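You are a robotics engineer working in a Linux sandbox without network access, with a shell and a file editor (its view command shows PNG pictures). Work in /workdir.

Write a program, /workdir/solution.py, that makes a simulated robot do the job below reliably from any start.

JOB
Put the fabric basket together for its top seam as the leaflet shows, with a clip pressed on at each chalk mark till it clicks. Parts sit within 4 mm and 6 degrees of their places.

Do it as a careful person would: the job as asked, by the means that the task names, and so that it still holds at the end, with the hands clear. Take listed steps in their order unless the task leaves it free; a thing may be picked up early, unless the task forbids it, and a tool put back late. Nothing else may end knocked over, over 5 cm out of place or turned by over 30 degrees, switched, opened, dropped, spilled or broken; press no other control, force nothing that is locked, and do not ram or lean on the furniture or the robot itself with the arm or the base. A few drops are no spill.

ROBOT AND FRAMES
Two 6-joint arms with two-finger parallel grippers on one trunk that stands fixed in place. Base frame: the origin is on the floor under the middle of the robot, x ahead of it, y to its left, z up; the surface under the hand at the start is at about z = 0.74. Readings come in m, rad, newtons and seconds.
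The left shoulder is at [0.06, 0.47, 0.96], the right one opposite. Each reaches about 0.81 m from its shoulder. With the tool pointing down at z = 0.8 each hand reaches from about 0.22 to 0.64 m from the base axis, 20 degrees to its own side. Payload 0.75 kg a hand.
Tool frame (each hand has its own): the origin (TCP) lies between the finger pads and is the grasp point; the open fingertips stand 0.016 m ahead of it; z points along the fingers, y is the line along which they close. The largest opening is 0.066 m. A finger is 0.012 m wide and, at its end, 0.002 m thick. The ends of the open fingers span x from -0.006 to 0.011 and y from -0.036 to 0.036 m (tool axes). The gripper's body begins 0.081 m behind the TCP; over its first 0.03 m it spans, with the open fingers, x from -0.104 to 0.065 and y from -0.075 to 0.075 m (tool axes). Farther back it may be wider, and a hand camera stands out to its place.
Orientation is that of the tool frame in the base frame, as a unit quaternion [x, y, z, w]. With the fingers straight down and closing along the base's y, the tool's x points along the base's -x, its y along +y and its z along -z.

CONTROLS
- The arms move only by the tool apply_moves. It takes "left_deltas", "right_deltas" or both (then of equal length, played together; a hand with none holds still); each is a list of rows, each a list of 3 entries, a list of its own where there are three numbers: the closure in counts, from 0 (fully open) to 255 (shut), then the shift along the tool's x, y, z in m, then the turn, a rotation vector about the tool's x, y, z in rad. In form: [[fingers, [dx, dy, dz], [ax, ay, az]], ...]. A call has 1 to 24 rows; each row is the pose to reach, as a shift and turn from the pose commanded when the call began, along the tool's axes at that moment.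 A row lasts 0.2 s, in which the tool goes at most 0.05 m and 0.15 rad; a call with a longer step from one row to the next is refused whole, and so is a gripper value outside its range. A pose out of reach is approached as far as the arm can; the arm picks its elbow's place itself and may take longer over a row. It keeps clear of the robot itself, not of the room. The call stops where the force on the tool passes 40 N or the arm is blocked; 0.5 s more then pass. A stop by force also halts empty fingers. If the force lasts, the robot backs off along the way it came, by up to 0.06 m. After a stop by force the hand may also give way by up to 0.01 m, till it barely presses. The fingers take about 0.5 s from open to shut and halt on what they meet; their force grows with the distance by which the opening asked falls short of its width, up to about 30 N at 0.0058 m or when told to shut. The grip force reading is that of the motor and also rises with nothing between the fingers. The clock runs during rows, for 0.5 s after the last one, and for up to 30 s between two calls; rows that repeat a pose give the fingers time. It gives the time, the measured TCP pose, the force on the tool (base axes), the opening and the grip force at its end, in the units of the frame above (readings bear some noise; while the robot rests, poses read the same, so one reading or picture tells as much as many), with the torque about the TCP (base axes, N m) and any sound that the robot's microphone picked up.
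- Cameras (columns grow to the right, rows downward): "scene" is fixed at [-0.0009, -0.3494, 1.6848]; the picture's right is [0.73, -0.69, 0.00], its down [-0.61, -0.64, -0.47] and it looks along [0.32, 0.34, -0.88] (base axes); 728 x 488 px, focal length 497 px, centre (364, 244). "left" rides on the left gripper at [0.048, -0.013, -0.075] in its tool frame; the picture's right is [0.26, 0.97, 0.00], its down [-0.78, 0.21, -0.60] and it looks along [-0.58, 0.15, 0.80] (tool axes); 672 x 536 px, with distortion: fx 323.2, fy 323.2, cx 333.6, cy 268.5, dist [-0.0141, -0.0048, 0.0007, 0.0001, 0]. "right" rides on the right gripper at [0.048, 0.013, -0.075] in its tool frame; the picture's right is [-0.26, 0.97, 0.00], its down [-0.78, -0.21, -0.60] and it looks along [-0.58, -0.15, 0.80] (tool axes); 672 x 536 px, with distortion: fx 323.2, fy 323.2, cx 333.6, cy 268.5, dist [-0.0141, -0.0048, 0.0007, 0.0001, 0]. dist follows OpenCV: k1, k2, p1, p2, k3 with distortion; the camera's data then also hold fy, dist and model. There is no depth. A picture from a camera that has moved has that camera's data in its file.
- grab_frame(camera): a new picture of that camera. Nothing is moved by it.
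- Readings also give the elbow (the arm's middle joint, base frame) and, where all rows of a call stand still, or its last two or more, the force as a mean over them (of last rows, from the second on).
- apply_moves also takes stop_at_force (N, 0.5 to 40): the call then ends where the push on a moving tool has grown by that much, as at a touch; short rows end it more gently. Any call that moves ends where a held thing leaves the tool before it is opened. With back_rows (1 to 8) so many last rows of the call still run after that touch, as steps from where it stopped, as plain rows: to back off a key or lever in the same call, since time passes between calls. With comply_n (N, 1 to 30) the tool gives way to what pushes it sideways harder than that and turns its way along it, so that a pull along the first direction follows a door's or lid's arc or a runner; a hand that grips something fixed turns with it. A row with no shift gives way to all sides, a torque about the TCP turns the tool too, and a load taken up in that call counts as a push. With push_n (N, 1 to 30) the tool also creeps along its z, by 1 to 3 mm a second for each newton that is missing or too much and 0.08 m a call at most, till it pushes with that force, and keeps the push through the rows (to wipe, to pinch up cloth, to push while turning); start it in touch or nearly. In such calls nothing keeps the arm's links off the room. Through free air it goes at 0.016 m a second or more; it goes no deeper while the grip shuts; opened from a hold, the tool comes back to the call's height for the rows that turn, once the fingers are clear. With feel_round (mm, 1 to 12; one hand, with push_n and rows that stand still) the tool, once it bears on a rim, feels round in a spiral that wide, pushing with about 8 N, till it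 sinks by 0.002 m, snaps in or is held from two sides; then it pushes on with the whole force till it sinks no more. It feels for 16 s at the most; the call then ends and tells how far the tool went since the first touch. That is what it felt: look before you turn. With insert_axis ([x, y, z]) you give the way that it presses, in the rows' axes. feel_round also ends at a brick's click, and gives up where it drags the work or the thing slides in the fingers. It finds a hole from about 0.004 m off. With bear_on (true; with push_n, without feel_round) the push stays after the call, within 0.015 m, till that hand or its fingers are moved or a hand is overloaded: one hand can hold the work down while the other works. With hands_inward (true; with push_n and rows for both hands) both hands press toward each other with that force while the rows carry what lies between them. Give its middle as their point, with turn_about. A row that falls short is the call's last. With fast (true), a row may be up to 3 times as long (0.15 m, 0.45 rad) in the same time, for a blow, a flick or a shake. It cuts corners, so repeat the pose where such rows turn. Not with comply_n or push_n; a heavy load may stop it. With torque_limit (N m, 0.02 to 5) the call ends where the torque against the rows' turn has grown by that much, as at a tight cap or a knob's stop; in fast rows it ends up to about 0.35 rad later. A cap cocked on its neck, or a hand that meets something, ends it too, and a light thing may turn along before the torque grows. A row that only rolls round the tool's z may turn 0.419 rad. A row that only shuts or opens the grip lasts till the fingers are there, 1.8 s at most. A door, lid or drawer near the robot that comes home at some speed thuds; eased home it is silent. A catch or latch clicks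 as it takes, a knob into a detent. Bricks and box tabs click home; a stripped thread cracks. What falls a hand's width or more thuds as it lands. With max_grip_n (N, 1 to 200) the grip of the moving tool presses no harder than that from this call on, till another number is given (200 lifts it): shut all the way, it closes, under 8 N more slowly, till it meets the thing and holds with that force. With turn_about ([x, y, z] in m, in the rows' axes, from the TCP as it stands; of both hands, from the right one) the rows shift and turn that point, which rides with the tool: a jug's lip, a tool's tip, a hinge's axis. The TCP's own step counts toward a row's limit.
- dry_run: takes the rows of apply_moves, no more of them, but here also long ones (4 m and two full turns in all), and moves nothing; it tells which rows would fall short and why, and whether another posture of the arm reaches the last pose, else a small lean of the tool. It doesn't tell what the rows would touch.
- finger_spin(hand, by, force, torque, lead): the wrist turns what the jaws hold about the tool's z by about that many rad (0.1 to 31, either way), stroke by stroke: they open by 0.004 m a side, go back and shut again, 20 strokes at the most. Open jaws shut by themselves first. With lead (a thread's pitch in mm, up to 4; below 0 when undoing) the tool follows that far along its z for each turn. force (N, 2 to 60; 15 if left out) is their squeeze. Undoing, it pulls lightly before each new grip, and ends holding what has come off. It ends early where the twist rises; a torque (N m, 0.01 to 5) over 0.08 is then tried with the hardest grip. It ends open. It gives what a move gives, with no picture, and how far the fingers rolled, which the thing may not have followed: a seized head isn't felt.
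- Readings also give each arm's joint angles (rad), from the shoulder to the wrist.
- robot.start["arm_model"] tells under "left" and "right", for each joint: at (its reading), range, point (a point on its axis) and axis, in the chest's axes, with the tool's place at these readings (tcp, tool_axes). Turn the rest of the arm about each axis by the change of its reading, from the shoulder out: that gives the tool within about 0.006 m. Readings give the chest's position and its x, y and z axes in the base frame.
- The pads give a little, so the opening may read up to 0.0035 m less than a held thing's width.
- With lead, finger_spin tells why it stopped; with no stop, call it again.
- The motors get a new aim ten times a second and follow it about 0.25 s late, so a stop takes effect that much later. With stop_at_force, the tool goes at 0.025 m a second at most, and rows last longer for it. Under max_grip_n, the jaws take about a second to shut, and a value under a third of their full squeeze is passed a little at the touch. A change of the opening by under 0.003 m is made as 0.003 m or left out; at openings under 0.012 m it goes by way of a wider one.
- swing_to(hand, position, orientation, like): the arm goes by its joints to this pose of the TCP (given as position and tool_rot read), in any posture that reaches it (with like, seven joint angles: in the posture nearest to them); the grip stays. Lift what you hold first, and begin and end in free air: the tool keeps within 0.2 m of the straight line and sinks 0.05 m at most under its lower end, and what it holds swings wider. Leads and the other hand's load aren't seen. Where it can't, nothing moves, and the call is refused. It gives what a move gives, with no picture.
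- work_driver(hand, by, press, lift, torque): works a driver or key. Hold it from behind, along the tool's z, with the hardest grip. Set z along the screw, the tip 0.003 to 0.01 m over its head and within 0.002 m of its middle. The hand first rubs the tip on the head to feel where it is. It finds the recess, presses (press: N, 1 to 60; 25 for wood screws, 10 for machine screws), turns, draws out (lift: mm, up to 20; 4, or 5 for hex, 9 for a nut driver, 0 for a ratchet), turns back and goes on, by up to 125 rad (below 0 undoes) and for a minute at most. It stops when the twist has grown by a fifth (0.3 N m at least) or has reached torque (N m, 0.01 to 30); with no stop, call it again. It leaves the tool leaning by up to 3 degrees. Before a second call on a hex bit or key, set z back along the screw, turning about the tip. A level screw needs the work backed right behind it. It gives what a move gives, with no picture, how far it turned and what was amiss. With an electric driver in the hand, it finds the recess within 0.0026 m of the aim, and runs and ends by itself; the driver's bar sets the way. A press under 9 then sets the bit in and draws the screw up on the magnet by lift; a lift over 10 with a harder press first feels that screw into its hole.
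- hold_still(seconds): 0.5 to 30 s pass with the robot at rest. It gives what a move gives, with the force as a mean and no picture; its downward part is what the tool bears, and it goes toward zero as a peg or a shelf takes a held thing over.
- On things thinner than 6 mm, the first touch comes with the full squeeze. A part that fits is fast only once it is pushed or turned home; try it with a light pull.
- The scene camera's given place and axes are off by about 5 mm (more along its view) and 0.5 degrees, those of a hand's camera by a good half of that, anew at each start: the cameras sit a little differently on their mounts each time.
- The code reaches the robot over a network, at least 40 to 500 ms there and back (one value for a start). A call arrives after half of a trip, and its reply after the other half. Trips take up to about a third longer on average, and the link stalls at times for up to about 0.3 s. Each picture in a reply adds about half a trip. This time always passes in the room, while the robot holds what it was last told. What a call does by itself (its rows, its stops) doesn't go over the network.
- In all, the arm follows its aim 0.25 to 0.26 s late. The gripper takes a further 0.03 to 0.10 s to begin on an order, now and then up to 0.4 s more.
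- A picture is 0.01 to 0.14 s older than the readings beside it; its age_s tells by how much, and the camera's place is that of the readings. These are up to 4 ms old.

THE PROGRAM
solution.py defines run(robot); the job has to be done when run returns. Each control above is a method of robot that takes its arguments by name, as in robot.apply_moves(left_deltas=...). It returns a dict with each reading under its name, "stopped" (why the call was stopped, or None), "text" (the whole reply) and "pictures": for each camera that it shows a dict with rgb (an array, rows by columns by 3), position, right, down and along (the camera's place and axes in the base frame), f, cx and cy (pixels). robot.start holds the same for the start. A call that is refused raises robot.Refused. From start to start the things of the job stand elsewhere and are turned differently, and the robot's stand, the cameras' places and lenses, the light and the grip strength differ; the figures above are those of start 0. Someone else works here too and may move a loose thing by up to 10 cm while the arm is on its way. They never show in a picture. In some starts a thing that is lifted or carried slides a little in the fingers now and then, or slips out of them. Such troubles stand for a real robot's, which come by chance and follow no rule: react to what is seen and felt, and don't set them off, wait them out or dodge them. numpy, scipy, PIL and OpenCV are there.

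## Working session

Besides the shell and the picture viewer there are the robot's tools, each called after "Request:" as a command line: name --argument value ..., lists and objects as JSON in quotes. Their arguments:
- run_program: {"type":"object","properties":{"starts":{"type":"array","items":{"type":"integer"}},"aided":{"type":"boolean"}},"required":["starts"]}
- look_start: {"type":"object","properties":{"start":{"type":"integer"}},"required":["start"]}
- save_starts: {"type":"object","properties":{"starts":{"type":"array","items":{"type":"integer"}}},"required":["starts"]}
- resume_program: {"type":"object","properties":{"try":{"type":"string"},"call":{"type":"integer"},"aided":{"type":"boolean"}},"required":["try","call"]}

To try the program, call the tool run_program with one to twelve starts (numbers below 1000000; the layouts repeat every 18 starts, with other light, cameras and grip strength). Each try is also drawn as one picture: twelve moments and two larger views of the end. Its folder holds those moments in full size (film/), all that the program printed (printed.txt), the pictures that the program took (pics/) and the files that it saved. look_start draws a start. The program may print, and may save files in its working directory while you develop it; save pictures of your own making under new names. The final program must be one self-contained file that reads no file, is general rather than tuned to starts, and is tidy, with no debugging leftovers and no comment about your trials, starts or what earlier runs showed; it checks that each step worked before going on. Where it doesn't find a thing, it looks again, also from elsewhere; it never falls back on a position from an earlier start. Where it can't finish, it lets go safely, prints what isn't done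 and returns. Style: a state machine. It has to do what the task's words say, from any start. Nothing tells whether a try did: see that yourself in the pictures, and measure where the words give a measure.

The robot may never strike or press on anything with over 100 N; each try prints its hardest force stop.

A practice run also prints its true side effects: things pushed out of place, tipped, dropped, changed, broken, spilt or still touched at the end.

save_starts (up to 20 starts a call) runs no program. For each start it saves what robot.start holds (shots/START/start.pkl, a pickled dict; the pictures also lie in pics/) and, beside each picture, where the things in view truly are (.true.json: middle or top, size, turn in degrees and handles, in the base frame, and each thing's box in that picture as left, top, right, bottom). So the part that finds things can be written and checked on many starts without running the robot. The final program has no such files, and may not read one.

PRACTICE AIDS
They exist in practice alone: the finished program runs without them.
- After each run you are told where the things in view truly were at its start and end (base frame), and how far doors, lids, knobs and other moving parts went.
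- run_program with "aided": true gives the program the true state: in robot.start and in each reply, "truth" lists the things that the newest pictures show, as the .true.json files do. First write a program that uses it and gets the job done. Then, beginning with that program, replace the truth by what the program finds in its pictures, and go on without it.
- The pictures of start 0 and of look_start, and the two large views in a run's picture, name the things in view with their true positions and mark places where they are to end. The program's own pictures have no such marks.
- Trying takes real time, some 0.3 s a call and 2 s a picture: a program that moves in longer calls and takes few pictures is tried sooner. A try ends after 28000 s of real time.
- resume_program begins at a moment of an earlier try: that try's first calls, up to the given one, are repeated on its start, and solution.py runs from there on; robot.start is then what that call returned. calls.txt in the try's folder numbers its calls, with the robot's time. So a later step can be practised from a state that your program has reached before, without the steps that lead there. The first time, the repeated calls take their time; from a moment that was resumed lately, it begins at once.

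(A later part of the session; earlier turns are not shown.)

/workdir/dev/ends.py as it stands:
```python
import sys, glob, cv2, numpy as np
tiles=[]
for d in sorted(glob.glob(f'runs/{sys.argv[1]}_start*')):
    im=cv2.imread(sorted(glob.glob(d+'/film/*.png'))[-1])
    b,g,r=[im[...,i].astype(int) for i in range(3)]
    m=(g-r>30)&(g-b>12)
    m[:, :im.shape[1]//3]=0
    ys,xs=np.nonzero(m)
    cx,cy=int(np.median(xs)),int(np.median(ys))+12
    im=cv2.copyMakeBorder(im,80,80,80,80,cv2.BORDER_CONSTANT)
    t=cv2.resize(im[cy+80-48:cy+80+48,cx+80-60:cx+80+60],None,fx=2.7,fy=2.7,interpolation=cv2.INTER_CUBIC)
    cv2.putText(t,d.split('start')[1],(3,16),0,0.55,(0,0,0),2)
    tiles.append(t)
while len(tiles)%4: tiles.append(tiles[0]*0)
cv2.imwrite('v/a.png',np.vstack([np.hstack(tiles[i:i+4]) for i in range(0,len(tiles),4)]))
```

Request:
run_program --starts '[8308,8327,8346,8365,8384,8403,8422,8441,8460,8479,8498,8517]'

```text
start 8308: the program ran to its end; ended at 1078 s after 569 calls; force stops 0; side effects: none; picture: runs/076_start8308/film.png
truly, at the start (base frame, m): basket shell middle [0.45, 0.069, 0.79], turned -91.0 degrees; striped lining middle [0.532, 0.357, 0.796], turned -90.0 degrees; base pad middle [0.382, 0.356, 0.765], turned -90.0 degrees; long stiffener middle [0.573, -0.148, 0.794], turned -90.0 degrees; short stiffener middle [0.572, -0.3, 0.777], turned -90.0 degrees; basket handle middle [0.469, -0.138, 0.8], turned -90.0 degrees; long stiffener middle [0.523, -0.148, 0.794], turned -90.0 degrees; short stiffener middle [0.522, -0.3, 0.777], turned -90.0 degrees; basket handle middle [0.469, -0.282, 0.8], turned -90.0 degrees; binding clip middle [0.443, -0.105, 0.764], turned -166.0 degrees; binding clip middle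 [0.433, -0.154, 0.764], turned 112.0 degrees; binding clip middle [0.409, -0.24, 0.769], turned -90.0 degrees; binding clip middle [0.395, -0.345, 0.764], turned 13.0 degrees; binding clip middle [0.344, -0.072, 0.764], turned 3.0 degrees; binding clip middle [0.285, -0.149, 0.756], turned 101.0 degrees; binding clip middle [0.291, -0.276, 0.756], turned -72.0 degrees
truly, at the end (base frame, m): basket shell middle [0.45, -0.466, 0.79], turned -2.0 degrees; striped lining middle [0.45, -0.466, 0.792], turned -2.0 degrees; base pad middle [0.449, -0.465, 0.765], turned -1.0 degrees; long stiffener middle [0.448, -0.53, 0.79], turned -2.0 degrees; short stiffener middle [0.36, -0.463, 0.773], turned -92.0 degrees; basket handle middle [0.361, -0.462, 0.854], turned -92.0 degrees; long stiffener middle [0.452, -0.4, 0.79], turned 178.0 degrees; basket handle middle [0.541, -0.467, 0.854], turned -92.0 degrees; binding clip middle [0.473, -0.401, 0.838], turned -2.0 degrees; binding clip middle [0.389, -0.399, 0.838], turned -1.0 degrees; binding clip middle [0.469, -0.531, 0.838], turned 178.0 degrees; binding clip middle [0.385, -0.529, 0.838], turned -2.0 degrees; binding clip middle [0.515, -0.403, 0.838], turned -2.0 degrees; binding clip middle [0.431, -0.4, 0.838], turned -2.0 degrees; binding clip middle [0.511, -0.533, 0.838], turned -2.0 degrees; binding clip middle [0.427, -0.53, 0.838], turned -2.0 degrees

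start 8327: the program ran to its end; ended at 1195 s after 575 calls; force stops 0; side effects: none; picture: runs/076_start8327/film.png
truly, at the start (base frame, m): basket shell middle [0.435, 0.081, 0.79], turned -88.0 degrees; striped lining middle [0.471, 0.411, 0.796], turned -95.0 degrees; base pad middle [0.319, 0.368, 0.765], turned -90.0 degrees; long stiffener middle [0.523, -0.148, 0.794], turned -90.0 degrees; short stiffener middle [0.522, -0.3, 0.777], turned -90.0 degrees; basket handle middle [0.419, -0.138, 0.8], turned -90.0 degrees; long stiffener middle [0.473, -0.148, 0.794], turned -90.0 degrees; short stiffener middle [0.472, -0.3, 0.777], turned -90.0 degrees; basket handle middle [0.419, -0.282, 0.8], turned -90.0 degrees; binding clip middle [0.393, -0.052, 0.756], turned -82.0 degrees; binding clip middle [0.334, -0.207, 0.764], turned 109.0 degrees; binding clip middle [0.359, -0.24, 0.769], turned -90.0 degrees; binding clip middle [0.314, -0.275, 0.764], turned -136.0 degrees; binding clip middle [0.268, -0.043, 0.756], turned 0.0 degrees; binding clip middle [0.283, -0.175, 0.764], turned 117.0 degrees; binding clip middle [0.278, -0.237, 0.764], turned 10.0 degrees
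truly, at the end (base frame, m): basket shell middle [0.456, -0.469, 0.79], turned -1.0 degrees; striped lining middle [0.456, -0.468, 0.792], turned -1.0 degrees; base pad middle [0.457, -0.467, 0.765], turned 179.0 degrees; long stiffener middle [0.454, -0.534, 0.79], turned 179.0 degrees; basket handle middle [0.367, -0.466, 0.854], turned -91.0 degrees; long stiffener middle [0.457, -0.403, 0.79], turned -1.0 degrees; basket handle middle [0.547, -0.469, 0.854], turned -91.0 degrees; binding clip middle [0.478, -0.404, 0.838], turned 179.0 degrees; binding clip middle [0.518, -0.534, 0.838], turned -1.0 degrees; binding clip middle [0.434, -0.533, 0.838], turned 179.0 degrees; binding clip middle [0.392, -0.533, 0.838], turned 179.0 degrees; binding clip middle [0.52, -0.404, 0.838], turned 179.0 degrees; binding clip middle [0.436, -0.403, 0.838], turned -1.0 degrees; binding clip middle [0.394, -0.403, 0.838], turned 180.0 degrees; binding clip middle [0.476, -0.534, 0.838], turned -1.0 degrees; basket parts board middle [0.395, 0.368, 0.744], turned -90.0 degrees
Setback in put_insert: stopped in row 8 (left hand): the held thing left the tool; the commanded pose is now the measured one
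Setback in check_insert: the pad sat too high

start 8346: the program ran to its end; ended at 1167 s after 608 calls; force stops 0; side effects: none; picture: runs/076_start8346/film.png
truly, at the start (base frame, m): basket shell middle [0.411, 0.062, 0.79], turned -94.0 degrees; striped lining middle [0.495, 0.444, 0.796], turned 87.0 degrees; base pad middle [0.325, 0.384, 0.765], turned -100.0 degrees; long stiffener middle [0.523, -0.148, 0.794], turned -90.0 degrees; short stiffener middle [0.522, -0.3, 0.777], turned -90.0 degrees; basket handle middle [0.419, -0.138, 0.8], turned -90.0 degrees; long stiffener middle [0.473, -0.148, 0.794], turned -90.0 degrees; short stiffener middle [0.472, -0.3, 0.777], turned -90.0 degrees; basket handle middle [0.419, -0.282, 0.8], turned -90.0 degrees; binding clip middle [0.443, -0.075, 0.764], turned -93.0 degrees; binding clip middle [0.359, -0.18, 0.769], turned -90.0 degrees; binding clip middle [0.359, -0.24, 0.769], turned -90.0 degrees; binding clip middle [0.386, -0.335, 0.764], turned -76.0 degrees; binding clip middle [0.222, -0.019, 0.749], turned -137.0 degrees; binding clip middle [0.283, -0.154, 0.764], turned -50.0 degrees; binding clip middle [0.325, -0.216, 0.764], turned 61.0 degrees
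truly, at the end (base frame, m): basket shell middle [0.461, -0.469, 0.79], turned 178.0 degrees; striped lining middle [0.46, -0.469, 0.792], turned -1.0 degrees; base pad middle [0.461, -0.47, 0.765], turned -1.0 degrees; long stiffener middle [0.459, -0.535, 0.79], turned 178.0 degrees; basket handle middle [0.37, -0.467, 0.854], turned -91.0 degrees; long stiffener middle [0.463, -0.404, 0.79], turned -2.0 degrees; basket handle middle [0.552, -0.471, 0.854], turned -91.0 degrees; binding clip middle [0.483, -0.405, 0.838], turned 178.0 degrees; binding clip middle [0.399, -0.403, 0.838], turned 180.0 degrees; binding clip middle [0.48, -0.535, 0.838], turned 178.0 degrees; binding clip middle [0.396, -0.533, 0.838], turned 179.0 degrees; binding clip middle [0.525, -0.406, 0.838], turned 178.0 degrees; binding clip middle [0.441, -0.404, 0.838], turned 178.0 degrees; binding clip middle [0.522, -0.536, 0.838], turned -1.0 degrees; binding clip middle [0.438, -0.534, 0.838], turned -2.0 degrees; basket parts board middle [0.4, 0.37, 0.744], turned -100.0 degrees
Setback in check_insert: the pad sat too high
Setback in check_sheet: the handle is not seen in its place
Setback in check_sheet: the handle is not seen in its place

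start 8365: the program ran to its end; ended at 1265 s after 595 calls; force stops 0; side effects: none; picture: runs/076_start8365/film.png
truly, at the start (base frame, m): basket shell middle [0.445, 0.053, 0.79], turned -98.0 degrees; striped lining middle [0.557, 0.411, 0.796], turned 9.0 degrees; base pad middle [0.373, 0.385, 0.765], turned -96.0 degrees; long stiffener middle [0.573, -0.198, 0.794], turned -90.0 degrees; short stiffener middle [0.572, -0.35, 0.777], turned -90.0 degrees; basket handle middle [0.469, -0.188, 0.8], turned -90.0 degrees; long stiffener middle [0.523, -0.198, 0.794], turned -90.0 degrees; short stiffener middle [0.522, -0.35, 0.777], turned -90.0 degrees; basket handle middle [0.469, -0.332, 0.8], turned -90.0 degrees; binding clip middle [0.372, -0.136, 0.764], turned 142.0 degrees; binding clip middle [0.436, -0.202, 0.764], turned -77.0 degrees; binding clip middle [0.409, -0.29, 0.769], turned -90.0 degrees; binding clip middle [0.349, -0.443, 0.747], turned -76.0 degrees; binding clip middle [0.328, -0.127, 0.764], turned -141.0 degrees; binding clip middle [0.325, -0.242, 0.764], turned 32.0 degrees; binding clip middle [0.288, -0.312, 0.749], turned -86.0 degrees
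truly, at the end (base frame, m): basket shell middle [0.451, -0.521, 0.79], turned 177.0 degrees; striped lining middle [0.45, -0.52, 0.792], turned 177.0 degrees; base pad middle [0.449, -0.519, 0.765], turned -3.0 degrees; long stiffener middle [0.448, -0.585, 0.79], turned 177.0 degrees; short stiffener middle [0.361, -0.516, 0.773], turned -93.0 degrees; basket handle middle [0.36, -0.516, 0.854], turned -93.0 degrees; long stiffener middle [0.454, -0.455, 0.79], turned -3.0 degrees; basket handle middle [0.542, -0.524, 0.854], turned -93.0 degrees; binding clip middle [0.475, -0.457, 0.838], turned -3.0 degrees; binding clip middle [0.433, -0.455, 0.838], turned 177.0 degrees; binding clip middle [0.469, -0.587, 0.838], turned -3.0 degrees; binding clip middle [0.517, -0.459, 0.838], turned 177.0 degrees; binding clip middle [0.391, -0.453, 0.838], turned -3.0 degrees; binding clip middle [0.511, -0.589, 0.838], turned 177.0 degrees; binding clip middle [0.427, -0.585, 0.838], turned -3.0 degrees; basket parts board middle [0.457, 0.32, 0.744], turned -90.0 degrees

start 8384: the program ran to its end; ended at 1375 s after 583 calls; force stops 0; side effects: none; picture: runs/076_start8384/film.png
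truly, at the start (base frame, m): basket shell middle [0.482, 0.047, 0.79], turned -90.0 degrees; striped lining middle [0.521, 0.313, 0.796], turned -92.0 degrees; base pad middle [0.371, 0.319, 0.765], turned -92.0 degrees; long stiffener middle [0.573, -0.198, 0.794], turned -90.0 degrees; short stiffener middle [0.572, -0.35, 0.777], turned -90.0 degrees; basket handle middle [0.469, -0.188, 0.8], turned -90.0 degrees; long stiffener middle [0.523, -0.198, 0.794], turned -90.0 degrees; short stiffener middle [0.522, -0.35, 0.777], turned -90.0 degrees; basket handle middle [0.469, -0.332, 0.8], turned -90.0 degrees; binding clip middle [0.392, -0.165, 0.764], turned 85.0 degrees; binding clip middle [0.409, -0.23, 0.769], turned -90.0 degrees; binding clip middle [0.409, -0.29, 0.769], turned -90.0 degrees; binding clip middle [0.492, -0.349, 0.764], turned 76.0 degrees; binding clip middle [0.349, -0.17, 0.769], turned -90.0 degrees; binding clip middle [0.325, -0.227, 0.764], turned 145.0 degrees; binding clip middle [0.292, -0.304, 0.749], turned 81.0 degrees
truly, at the end (base frame, m): basket shell middle [0.453, -0.523, 0.79], turned -1.0 degrees; striped lining middle [0.453, -0.523, 0.792], turned 0.0 degrees; base pad middle [0.453, -0.523, 0.765], turned 179.0 degrees; long stiffener middle [0.451, -0.589, 0.79], turned 179.0 degrees; short stiffener middle [0.363, -0.522, 0.773], turned -91.0 degrees; basket handle middle [0.364, -0.523, 0.854], turned -91.0 degrees; long stiffener middle [0.454, -0.458, 0.79], turned -1.0 degrees; basket handle middle [0.543, -0.523, 0.854], turned -90.0 degrees; binding clip middle [0.474, -0.458, 0.838], turned 0.0 degrees; binding clip middle [0.39, -0.457, 0.838], turned 179.0 degrees; binding clip middle [0.473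, -0.588, 0.838], turned 179.0 degrees; binding clip middle [0.516, -0.459, 0.838], turned -2.0 degrees; binding clip middle [0.432, -0.458, 0.838], turned -1.0 degrees; binding clip middle [0.515, -0.589, 0.838], turned 0.0 degrees; binding clip middle [0.431, -0.588, 0.838], turned -1.0 degrees; basket parts board middle [0.447, 0.316, 0.744], turned -92.0 degrees

start 8403: the program ran to its end; ended at 1394 s after 631 calls; force stops 0; side effects: none; picture: runs/076_start8403/film.png
truly, at the start (base frame, m): basket shell middle [0.437, 0.062, 0.79], turned -99.0 degrees; striped lining middle [0.485, 0.391, 0.796], turned -91.0 degrees; base pad middle [0.317, 0.343, 0.765], turned 108.0 degrees; long stiffener middle [0.523, -0.148, 0.794], turned -90.0 degrees; short stiffener middle [0.522, -0.3, 0.777], turned -90.0 degrees; basket handle middle [0.419, -0.138, 0.8], turned -90.0 degrees; long stiffener middle [0.473, -0.148, 0.794], turned -90.0 degrees; short stiffener middle [0.472, -0.3, 0.777], turned -90.0 degrees; basket handle middle [0.419, -0.282, 0.8], turned -90.0 degrees; binding clip middle [0.347, -0.031, 0.756], turned 130.0 degrees; binding clip middle [0.342, -0.139, 0.764], turned 77.0 degrees; binding clip middle [0.359, -0.24, 0.769], turned -90.0 degrees; binding clip middle [0.392, -0.294, 0.764], turned -153.0 degrees; binding clip middle [0.238, -0.062, 0.756], turned 3.0 degrees; binding clip middle [0.236, -0.134, 0.756], turned 114.0 degrees; binding clip middle [0.283, -0.183, 0.764], turned -125.0 degrees
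truly, at the end (base frame, m): basket shell middle [0.447, -0.47, 0.79], turned 179.0 degrees; striped lining middle [0.448, -0.47, 0.792], turned -1.0 degrees; base pad middle [0.446, -0.47, 0.765], turned 179.0 degrees; long stiffener middle [0.445, -0.535, 0.79], turned 179.0 degrees; basket handle middle [0.359, -0.468, 0.854], turned -91.0 degrees; long stiffener middle [0.45, -0.405, 0.79], turned -1.0 degrees; basket handle middle [0.537, -0.471, 0.854], turned -91.0 degrees; binding clip middle [0.47, -0.405, 0.838], turned 179.0 degrees; binding clip middle [0.386, -0.403, 0.838], turned -2.0 degrees; binding clip middle [0.467, -0.535, 0.838], turned 178.0 degrees; binding clip middle [0.383, -0.533, 0.838], turned 178.0 degrees; binding clip middle [0.512, -0.406, 0.838], turned 178.0 degrees; binding clip middle [0.428, -0.404, 0.838], turned 178.0 degrees; binding clip middle [0.509, -0.536, 0.838], turned 178.0 degrees; binding clip middle [0.425, -0.534, 0.838], turned 178.0 degrees; basket parts board middle [0.414, 0.352, 0.744], turned -90.0 degrees
Setback in put_insert: stopped in row 1 (left hand): the held thing left the tool; the commanded pose is now the measured one

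start 8422: the program ran to its end; ended at 1298 s after 643 calls; force stops 0; side effects: none; picture: runs/076_start8422/film.png
truly, at the start (base frame, m): basket shell middle [0.485, 0.013, 0.79], turned -77.0 degrees; striped lining middle [0.531, 0.32, 0.796], turned -90.0 degrees; base pad middle [0.366, 0.41, 0.765], turned -67.0 degrees; long stiffener middle [0.573, -0.198, 0.794], turned -90.0 degrees; short stiffener middle [0.572, -0.35, 0.777], turned -90.0 degrees; basket handle middle [0.469, -0.188, 0.8], turned -90.0 degrees; long stiffener middle [0.523, -0.198, 0.794], turned -90.0 degrees; short stiffener middle [0.522, -0.35, 0.777], turned -90.0 degrees; basket handle middle [0.469, -0.332, 0.8], turned -90.0 degrees; binding clip middle [0.431, -0.179, 0.764], turned 59.0 degrees; binding clip middle [0.379, -0.242, 0.764], turned 93.0 degrees; binding clip middle [0.409, -0.29, 0.769], turned -90.0 degrees; binding clip middle [0.409, -0.35, 0.769], turned -90.0 degrees; binding clip middle [0.304, -0.037, 0.749], turned -170.0 degrees; binding clip middle [0.324, -0.259, 0.764], turned 151.0 degrees; binding clip middle [0.316, -0.326, 0.764], turned 172.0 degrees
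truly, at the end (base frame, m): basket shell middle [0.447, -0.519, 0.79], turned -1.0 degrees; striped lining middle [0.448, -0.518, 0.792], turned -1.0 degrees; base pad middle [0.446, -0.518, 0.765], turned 179.0 degrees; long stiffener middle [0.446, -0.584, 0.79], turned 179.0 degrees; short stiffener middle [0.357, -0.517, 0.773], turned -91.0 degrees; basket handle middle [0.359, -0.517, 0.854], turned -91.0 degrees; long stiffener middle [0.449, -0.453, 0.79], turned -1.0 degrees; basket handle middle [0.538, -0.519, 0.854], turned -91.0 degrees; binding clip middle [0.469, -0.454, 0.838], turned 179.0 degrees; binding clip middle [0.427, -0.453, 0.838], turned -1.0 degrees; binding clip middle [0.467, -0.584, 0.838], turned 179.0 degrees; binding clip middle [0.383, -0.583, 0.838], turned 179.0 degrees; binding clip middle [0.511, -0.454, 0.838], turned 179.0 degrees; binding clip middle [0.385, -0.453, 0.838], turned -1.0 degrees; binding clip middle [0.509, -0.585, 0.838], turned 0.0 degrees; binding clip middle [0.425, -0.583, 0.838], turned 178.0 degrees
Setback in press_clip: the clip has not clicked

start 8441: the program ran to its end; ended at 1267 s after 623 calls; force stops 0; side effects: none; picture: runs/076_start8441/film.png
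truly, at the start (base frame, m): basket shell middle [0.485, 0.047, 0.79], turned -86.0 degrees; striped lining middle [0.562, 0.321, 0.796], turned -86.0 degrees; base pad middle [0.381, 0.315, 0.765], turned -88.0 degrees; long stiffener middle [0.573, -0.198, 0.794], turned -90.0 degrees; short stiffener middle [0.572, -0.35, 0.777], turned -90.0 degrees; basket handle middle [0.469, -0.188, 0.8], turned -90.0 degrees; long stiffener middle [0.523, -0.198, 0.794], turned -90.0 degrees; short stiffener middle [0.522, -0.35, 0.777], turned -90.0 degrees; basket handle middle [0.469, -0.332, 0.8], turned -90.0 degrees; binding clip middle [0.423, -0.09, 0.756], turned -5.0 degrees; binding clip middle [0.409, -0.23, 0.769], turned -90.0 degrees; binding clip middle [0.409, -0.29, 0.769], turned -90.0 degrees; binding clip middle [0.409, -0.35, 0.769], turned -90.0 degrees; binding clip middle [0.332, -0.121, 0.764], turned -142.0 degrees; binding clip middle [0.39, -0.161, 0.764], turned 41.0 degrees; binding clip middle [0.286, -0.263, 0.747], turned 120.0 degrees
truly, at the end (base frame, m): basket shell middle [0.44, -0.521, 0.79], turned 0.0 degrees; striped lining middle [0.44, -0.521, 0.792], turned 0.0 degrees; base pad middle [0.441, -0.522, 0.765], turned 0.0 degrees; long stiffener middle [0.44, -0.586, 0.79], turned -180.0 degrees; short stiffener middle [0.35, -0.522, 0.773], turned -90.0 degrees; basket handle middle [0.349, -0.522, 0.854], turned -90.0 degrees; long stiffener middle [0.44, -0.456, 0.79], turned 0.0 degrees; basket handle middle [0.531, -0.52, 0.854], turned -90.0 degrees; binding clip middle [0.503, -0.456, 0.838], turned 0.0 degrees; binding clip middle [0.503, -0.586, 0.838], turned 180.0 degrees; binding clip middle [0.461, -0.586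, 0.838], turned 1.0 degrees; binding clip middle [0.377, -0.587, 0.838], turned -180.0 degrees; binding clip middle [0.461, -0.456, 0.838], turned 180.0 degrees; binding clip middle [0.419, -0.456, 0.838], turned 0.0 degrees; binding clip middle [0.377, -0.456, 0.838], turned 0.0 degrees; binding clip middle [0.419, -0.586, 0.838], turned 0.0 degrees
Setback in check_insert: the pad sat too high
Setback in take_clip: there is no room to take this clip

start 8460: the program ran to its end; ended at 1108 s after 567 calls; force stops 0; side effects: none; picture: runs/076_start8460/film.png
truly, at the start (base frame, m): basket shell middle [0.435, 0.065, 0.79], turned -92.0 degrees; striped lining middle [0.47, 0.367, 0.796], turned -99.0 degrees; base pad middle [0.322, 0.39, 0.765], turned -99.0 degrees; long stiffener middle [0.523, -0.148, 0.794], turned -90.0 degrees; short stiffener middle [0.522, -0.3, 0.777], turned -90.0 degrees; basket handle middle [0.419, -0.138, 0.8], turned -90.0 degrees; long stiffener middle [0.473, -0.148, 0.794], turned -90.0 degrees; short stiffener middle [0.472, -0.3, 0.777], turned -90.0 degrees; basket handle middle [0.419, -0.282, 0.8], turned -90.0 degrees; binding clip middle [0.325, 0.012, 0.749], turned -173.0 degrees; binding clip middle [0.335, -0.157, 0.764], turned 87.0 degrees; binding clip middle [0.359, -0.24, 0.769], turned -90.0 degrees; binding clip middle [0.367, -0.354, 0.764], turned 47.0 degrees; binding clip middle [0.245, -0.09, 0.756], turned -21.0 degrees; binding clip middle [0.25, -0.223, 0.756], turned 94.0 degrees; binding clip middle [0.279, -0.244, 0.764], turned -5.0 degrees
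truly, at the end (base frame, m): basket shell middle [0.453, -0.471, 0.79], turned 180.0 degrees; striped lining middle [0.453, -0.471, 0.792], turned 180.0 degrees; base pad middle [0.454, -0.47, 0.765], turned 0.0 degrees; long stiffener middle [0.454, -0.536, 0.79], turned 180.0 degrees; short stiffener middle [0.363, -0.47, 0.773], turned -90.0 degrees; basket handle middle [0.365, -0.47, 0.854], turned -90.0 degrees; long stiffener middle [0.454, -0.406, 0.79], turned -1.0 degrees; basket handle middle [0.543, -0.471, 0.854], turned -91.0 degrees; binding clip middle [0.517, -0.407, 0.838], turned 180.0 degrees; binding clip middle [0.433, -0.406, 0.838], turned -180.0 degrees; binding clip middle [0.473, -0.536, 0.838], turned 0.0 degrees; binding clip middle [0.389, -0.536, 0.838], turned 0.0 degrees; binding clip middle [0.475, -0.406, 0.838], turned 180.0 degrees; binding clip middle [0.391, -0.405, 0.838], turned 180.0 degrees; binding clip middle [0.515, -0.537, 0.838], turned 179.0 degrees; binding clip middle [0.431, -0.536, 0.838], turned 180.0 degrees

start 8479: the program ran to its end; ended at 1147 s after 586 calls; force stops 0; side effects: none; picture: runs/076_start8479/film.png
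truly, at the start (base frame, m): basket shell middle [0.415, 0.081, 0.79], turned -77.0 degrees; striped lining middle [0.517, 0.458, 0.796], turned 120.0 degrees; base pad middle [0.334, 0.374, 0.765], turned -89.0 degrees; long stiffener middle [0.523, -0.148, 0.794], turned -90.0 degrees; short stiffener middle [0.522, -0.3, 0.777], turned -90.0 degrees; basket handle middle [0.419, -0.138, 0.8], turned -90.0 degrees; long stiffener middle [0.473, -0.148, 0.794], turned -90.0 degrees; short stiffener middle [0.472, -0.3, 0.777], turned -90.0 degrees; basket handle middle [0.419, -0.282, 0.8], turned -90.0 degrees; binding clip middle [0.391, -0.085, 0.764], turned 34.0 degrees; binding clip middle [0.359, -0.18, 0.769], turned -90.0 degrees; binding clip middle [0.359, -0.24, 0.769], turned -90.0 degrees; binding clip middle [0.386, -0.314, 0.764], turned 15.0 degrees; binding clip middle [0.338, -0.126, 0.764], turned -26.0 degrees; binding clip middle [0.317, -0.21, 0.764], turned -76.0 degrees; binding clip middle [0.299, -0.24, 0.769], turned -90.0 degrees
truly, at the end (base frame, m): basket shell middle [0.509, -0.466, 0.79], turned 0.0 degrees; striped lining middle [0.508, -0.466, 0.792], turned 0.0 degrees; base pad middle [0.51, -0.467, 0.765], turned 0.0 degrees; long stiffener middle [0.509, -0.532, 0.79], turned -180.0 degrees; short stiffener middle [0.419, -0.467, 0.773], turned -90.0 degrees; basket handle middle [0.418, -0.467, 0.854], turned -90.0 degrees; long stiffener middle [0.508, -0.401, 0.79], turned 0.0 degrees; basket handle middle [0.599, -0.465, 0.854], turned -89.0 degrees; binding clip middle [0.571, -0.401, 0.838], turned 0.0 degrees; binding clip middle [0.445, -0.401, 0.838], turned 180.0 degrees; binding clip middle [0.53, -0.531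, 0.838], turned 180.0 degrees; binding clip middle [0.446, -0.531, 0.838], turned 180.0 degrees; binding clip middle [0.529, -0.401, 0.838], turned -180.0 degrees; binding clip middle [0.487, -0.401, 0.838], turned -180.0 degrees; binding clip middle [0.572, -0.531, 0.838], turned 0.0 degrees; binding clip middle [0.488, -0.531, 0.838], turned 179.0 degrees
Setback in take_sheet: stopped in row 6 (right hand): the held thing left the tool; the commanded pose is now the measured one

start 8498: the program ran to its end; ended at 1264 s after 603 calls; force stops 0; side effects: none; picture: runs/076_start8498/film.png
truly, at the start (base frame, m): basket shell middle [0.48, 0.038, 0.79], turned -73.0 degrees; striped lining middle [0.566, 0.418, 0.796], turned 138.0 degrees; base pad middle [0.379, 0.324, 0.765], turned -88.0 degrees; long stiffener middle [0.573, -0.198, 0.794], turned -90.0 degrees; short stiffener middle [0.572, -0.35, 0.777], turned -90.0 degrees; basket handle middle [0.469, -0.188, 0.8], turned -90.0 degrees; long stiffener middle [0.523, -0.198, 0.794], turned -90.0 degrees; short stiffener middle [0.522, -0.35, 0.777], turned -90.0 degrees; basket handle middle [0.469, -0.332, 0.8], turned -90.0 degrees; binding clip middle [0.38, -0.143, 0.764], turned -95.0 degrees; binding clip middle [0.409, -0.23, 0.769], turned -90.0 degrees; binding clip middle [0.409, -0.29, 0.769], turned -90.0 degrees; binding clip middle [0.375, -0.361, 0.764], turned 151.0 degrees; binding clip middle [0.322, -0.127, 0.764], turned 158.0 degrees; binding clip middle [0.319, -0.228, 0.764], turned -168.0 degrees; binding clip middle [0.292, -0.294, 0.749], turned -92.0 degrees
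truly, at the end (base frame, m): basket shell middle [0.446, -0.52, 0.79], turned 1.0 degrees; striped lining middle [0.446, -0.52, 0.792], turned -179.0 degrees; base pad middle [0.446, -0.521, 0.765], turned 1.0 degrees; long stiffener middle [0.448, -0.585, 0.79], turned -179.0 degrees; short stiffener middle [0.356, -0.523, 0.773], turned -89.0 degrees; basket handle middle [0.357, -0.522, 0.854], turned -89.0 degrees; long stiffener middle [0.445, -0.455, 0.79], turned 1.0 degrees; basket handle middle [0.537, -0.518, 0.854], turned -89.0 degrees; binding clip middle [0.466, -0.455, 0.838], turned -179.0 degrees; binding clip middle [0.382, -0.457, 0.838], turned -179.0 degrees; binding clip middle [0.469, -0.585, 0.838], turned -179.0 degrees; binding clip middle [0.427, -0.586, 0.838], turned 1.0 degrees; binding clip middle [0.508, -0.454, 0.838], turned 1.0 degrees; binding clip middle [0.424, -0.456, 0.838], turned 1.0 degrees; binding clip middle [0.511, -0.584, 0.838], turned 1.0 degrees; binding clip middle [0.385, -0.587, 0.838], turned -179.0 degrees

start 8517: the program ran to its end; ended at 1196 s after 602 calls; force stops 0; side effects: none; picture: runs/076_start8517/film.png
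truly, at the start (base frame, m): basket shell middle [0.44, 0.083, 0.79], turned -84.0 degrees; striped lining middle [0.49, 0.365, 0.796], turned -94.0 degrees; base pad middle [0.301, 0.312, 0.765], turned -103.0 degrees; long stiffener middle [0.523, -0.148, 0.794], turned -90.0 degrees; short stiffener middle [0.522, -0.3, 0.777], turned -90.0 degrees; basket handle middle [0.419, -0.138, 0.8], turned -90.0 degrees; long stiffener middle [0.473, -0.148, 0.794], turned -90.0 degrees; short stiffener middle [0.472, -0.3, 0.777], turned -90.0 degrees; basket handle middle [0.419, -0.282, 0.8], turned -90.0 degrees; binding clip middle [0.433, -0.039, 0.747], turned -86.0 degrees; binding clip middle [0.376, -0.163, 0.764], turned 92.0 degrees; binding clip middle [0.359, -0.24, 0.769], turned -90.0 degrees; binding clip middle [0.393, -0.305, 0.764], turned -20.0 degrees; binding clip middle [0.296, -0.015, 0.747], turned 164.0 degrees; binding clip middle [0.325, -0.196, 0.764], turned 14.0 degrees; binding clip middle [0.279, -0.213, 0.764], turned -127.0 degrees
truly, at the end (base frame, m): basket shell middle [0.456, -0.469, 0.79], turned 0.0 degrees; striped lining middle [0.456, -0.468, 0.792], turned 1.0 degrees; base pad middle [0.455, -0.467, 0.765], turned -179.0 degrees; long stiffener middle [0.457, -0.533, 0.79], turned -179.0 degrees; short stiffener middle [0.366, -0.47, 0.773], turned -90.0 degrees; basket handle middle [0.365, -0.468, 0.854], turned -90.0 degrees; long stiffener middle [0.455, -0.403, 0.79], turned 1.0 degrees; basket handle middle [0.545, -0.467, 0.854], turned -90.0 degrees; binding clip middle [0.477, -0.403, 0.838], turned -180.0 degrees; binding clip middle [0.435, -0.404, 0.838], turned 0.0 degrees; binding clip middle [0.478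, -0.534, 0.838], turned 1.0 degrees; binding clip middle [0.394, -0.534, 0.838], turned -180.0 degrees; binding clip middle [0.519, -0.403, 0.838], turned 0.0 degrees; binding clip middle [0.52, -0.533, 0.838], turned 0.0 degrees; binding clip middle [0.393, -0.404, 0.838], turned -179.0 degrees; binding clip middle [0.436, -0.534, 0.838], turned 1.0 degrees
Setback in take_insert: the lining is no longer there
```

```bash
cd /workdir && cmp solution.py runs/076_start8517/solution.py && echo same; grep -n "log(\|draw(\|tell(\|#D" solution.py | cut -c1-110; grep -n "print(" solution.py; python3 dev/ends.py 076; python3 - <<'E'
import glob,cv2,numpy as np
rows=[]
for s in (8365,8384):
    fs=sorted(glob.glob(f'runs/076_start{s}/pics/*_right.png'), key=lambda f:int(f.split('/')[-1].split('_')[0]))[-2:]
    t=[]
    for f in fs:
        im=cv2.imread(f); cv2.putText(im,f'{s} '+f.split('/')[-1],(3,16),0,0.55,(255,255,255),2); t.append(im)
    rows.append(np.hstack(t))
cv2.imwrite('v/b.png',np.vstack(rows))
E
python3 - <<'E'
import numpy as np
D={8308:((.45,-.466,-2),[(.473,-.401),(.389,-.399),(.469,-.531),(.385,-.529),(.515,-.403),(.431,-.4),(.511,-.533),(.427,-.53)]),
8327:((.456,-.469,-1),[(.478,-.404),(.518,-.534),(.434,-.533),(.392,-.533),(.52,-.404),(.436,-.403),(.394,-.403),(.476,-.534)]),
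8346:((.461,-.469,-2),[(.483,-.405),(.399,-.403),(.48,-.535),(.396,-.533),(.525,-.406),(.441,-.404),(.522,-.536),(.438,-.534)]),
8365:((.451,-.521,-3),[(.475,-.457),(.433,-.455),(.469,-.587),(.517,-.459),(.391,-.453),(.511,-.589),(.427,-.585)]),
8384:((.453,-.523,-1),[(.474,-.458),(.39,-.457),(.473,-.588),(.516,-.459),(.432,-.458),(.515,-.589),(.431,-.588)]),
8403:((.447,-.47,-1),[(.47,-.405),(.386,-.403),(.467,-.535),(.383,-.533),(.512,-.406),(.428,-.404),(.509,-.536),(.425,-.534)]),
8422:((.447,-.519,-1),[(.469,-.454),(.427,-.453),(.467,-.584),(.383,-.583),(.511,-.454),(.385,-.453),(.509,-.585),(.425,-.583)]),
8441:((.44,-.521,0),[(.503,-.456),(.503,-.586),(.461,-.586),(.377,-.587),(.461,-.456),(.419,-.456),(.377,-.456),(.419,-.586)]),
8460:((.453,-.471,0),[(.517,-.407),(.433,-.406),(.473,-.536),(.389,-.536),(.475,-.406),(.391,-.405),(.515,-.537),(.431,-.536)]),
8479:((.509,-.466,0),[(.571,-.401),(.445,-.401),(.53,-.531),(.446,-.531),(.529,-.401),(.487,-.401),(.572,-.531),(.488,-.531)]),
8498:((.446,-.52,1),[(.466,-.455),(.382,-.457),(.469,-.585),(.427,-.586),(.508,-.454),(.424,-.456),(.511,-.584),(.385,-.587)]),
8517:((.456,-.469,0),[(.477,-.403),(.435,-.404),(.478,-.534),(.394,-.534),(.519,-.403),(.52,-.533),(.393,-.404),(.436,-.534)])}
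M=np.array([(x,s*65.2) for s in(-1,1) for x in(-63,-21,21,63)])
for k,((x,y,a),c) in D.items():
    a=np.radians(a); p=(np.array(c)-[x,y])*1000@np.array([[np.cos(a),-np.sin(a)],[np.sin(a),np.cos(a)]])
    d=np.linalg.norm(p[:,None]-M,axis=2); print(k,len(set(d.argmin(1))),round(d.min(1).max(),1),[M[i].tolist() for i in range(8) if i not in d.argmin(1)])
E
```

```text
same
179:                level = np.log(r + 15)
190:                m = np.log(g + 12) / 1.2
1495:    def withdraw(self, arm):
1609:        self.withdraw(arm)
1726:        self.withdraw(arm)
1880:        self.withdraw(arm)
2155:        self.withdraw(arm)
2186:                self.withdraw(arm)
2179:        print('Not done:', ', '.join(self.scene.undone()) or 'parking the hands')
2195:            print(f'Setback in {state}: {trouble}')
8308 8 0.9 []
8327 8 1.3 []
8346 8 1.9 []
8365 7 0.6 [[-63.0, -65.2]]
8384 7 1.3 [[-63.0, -65.2]]
8403 8 1.1 []
8422 8 0.9 []
8441 8 0.8 []
8460 8 1.6 []
8479 8 1.0 []
8498 8 1.1 []
8517 8 1.6 []
```

View /workdir/v/a.png

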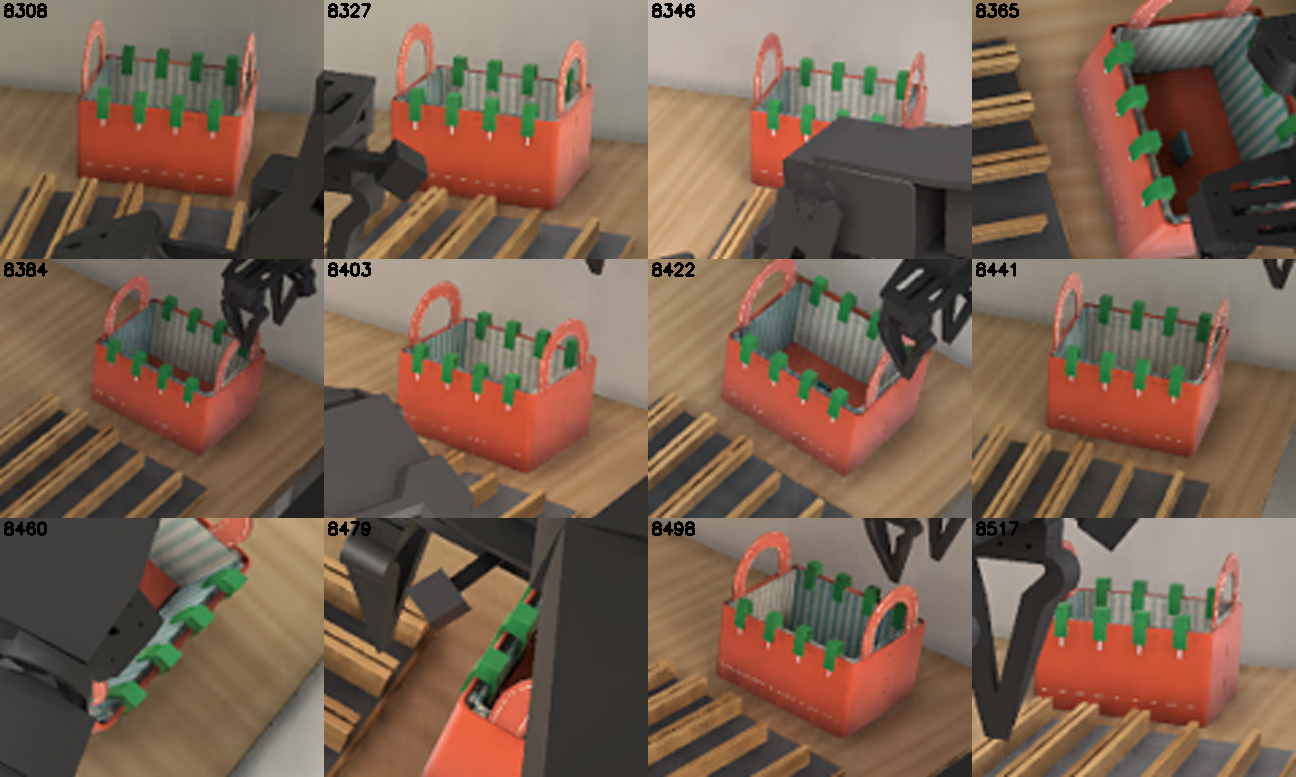

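View /workdir/v/b.png

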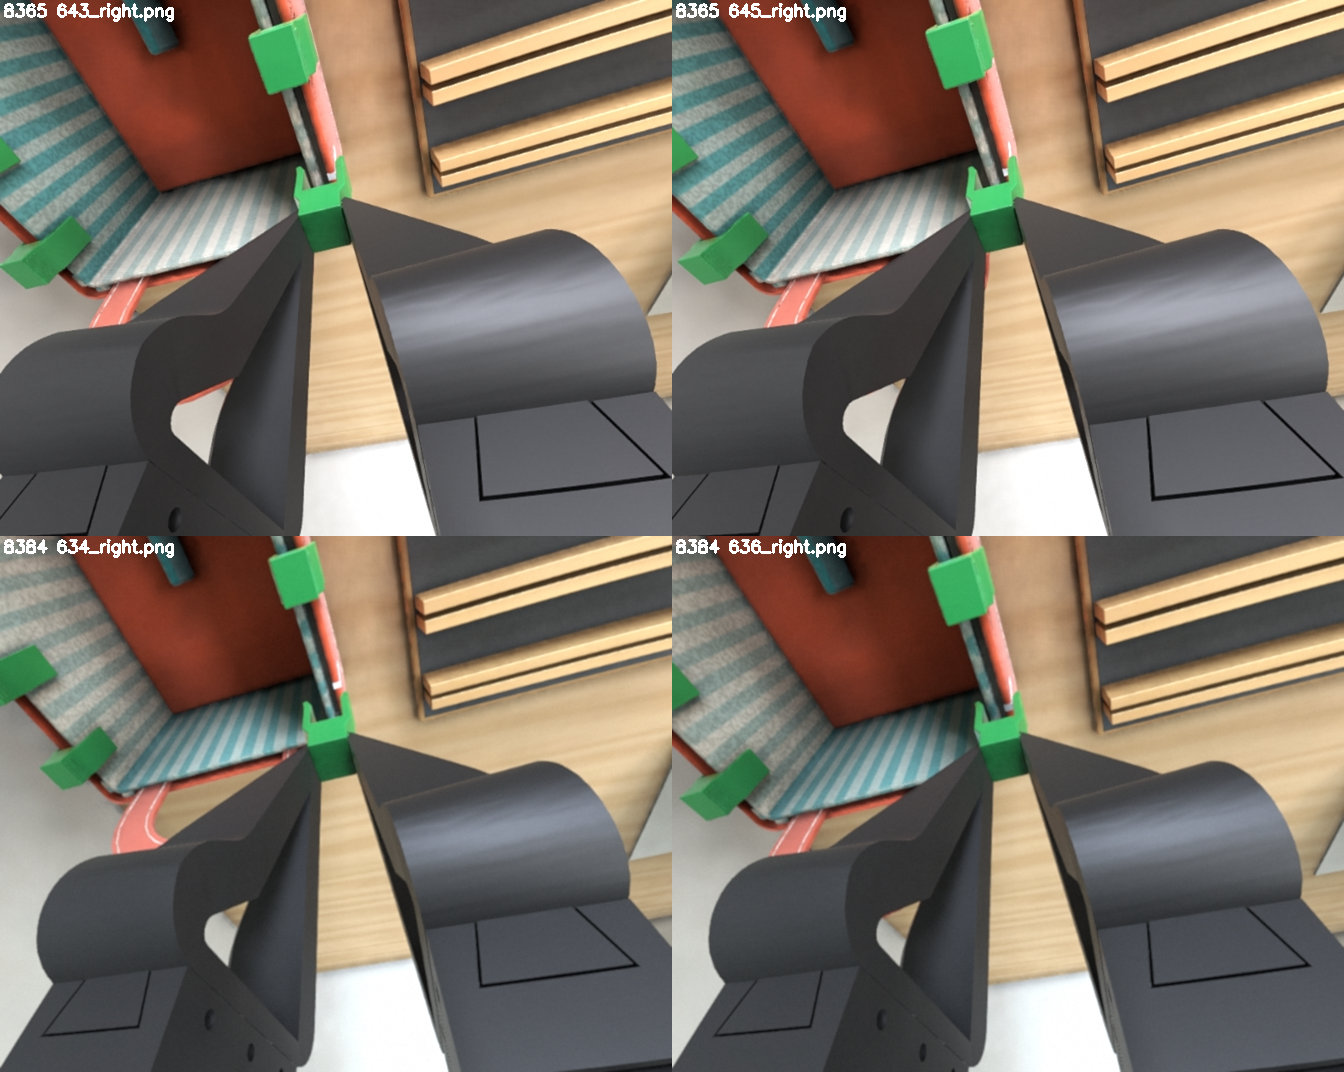

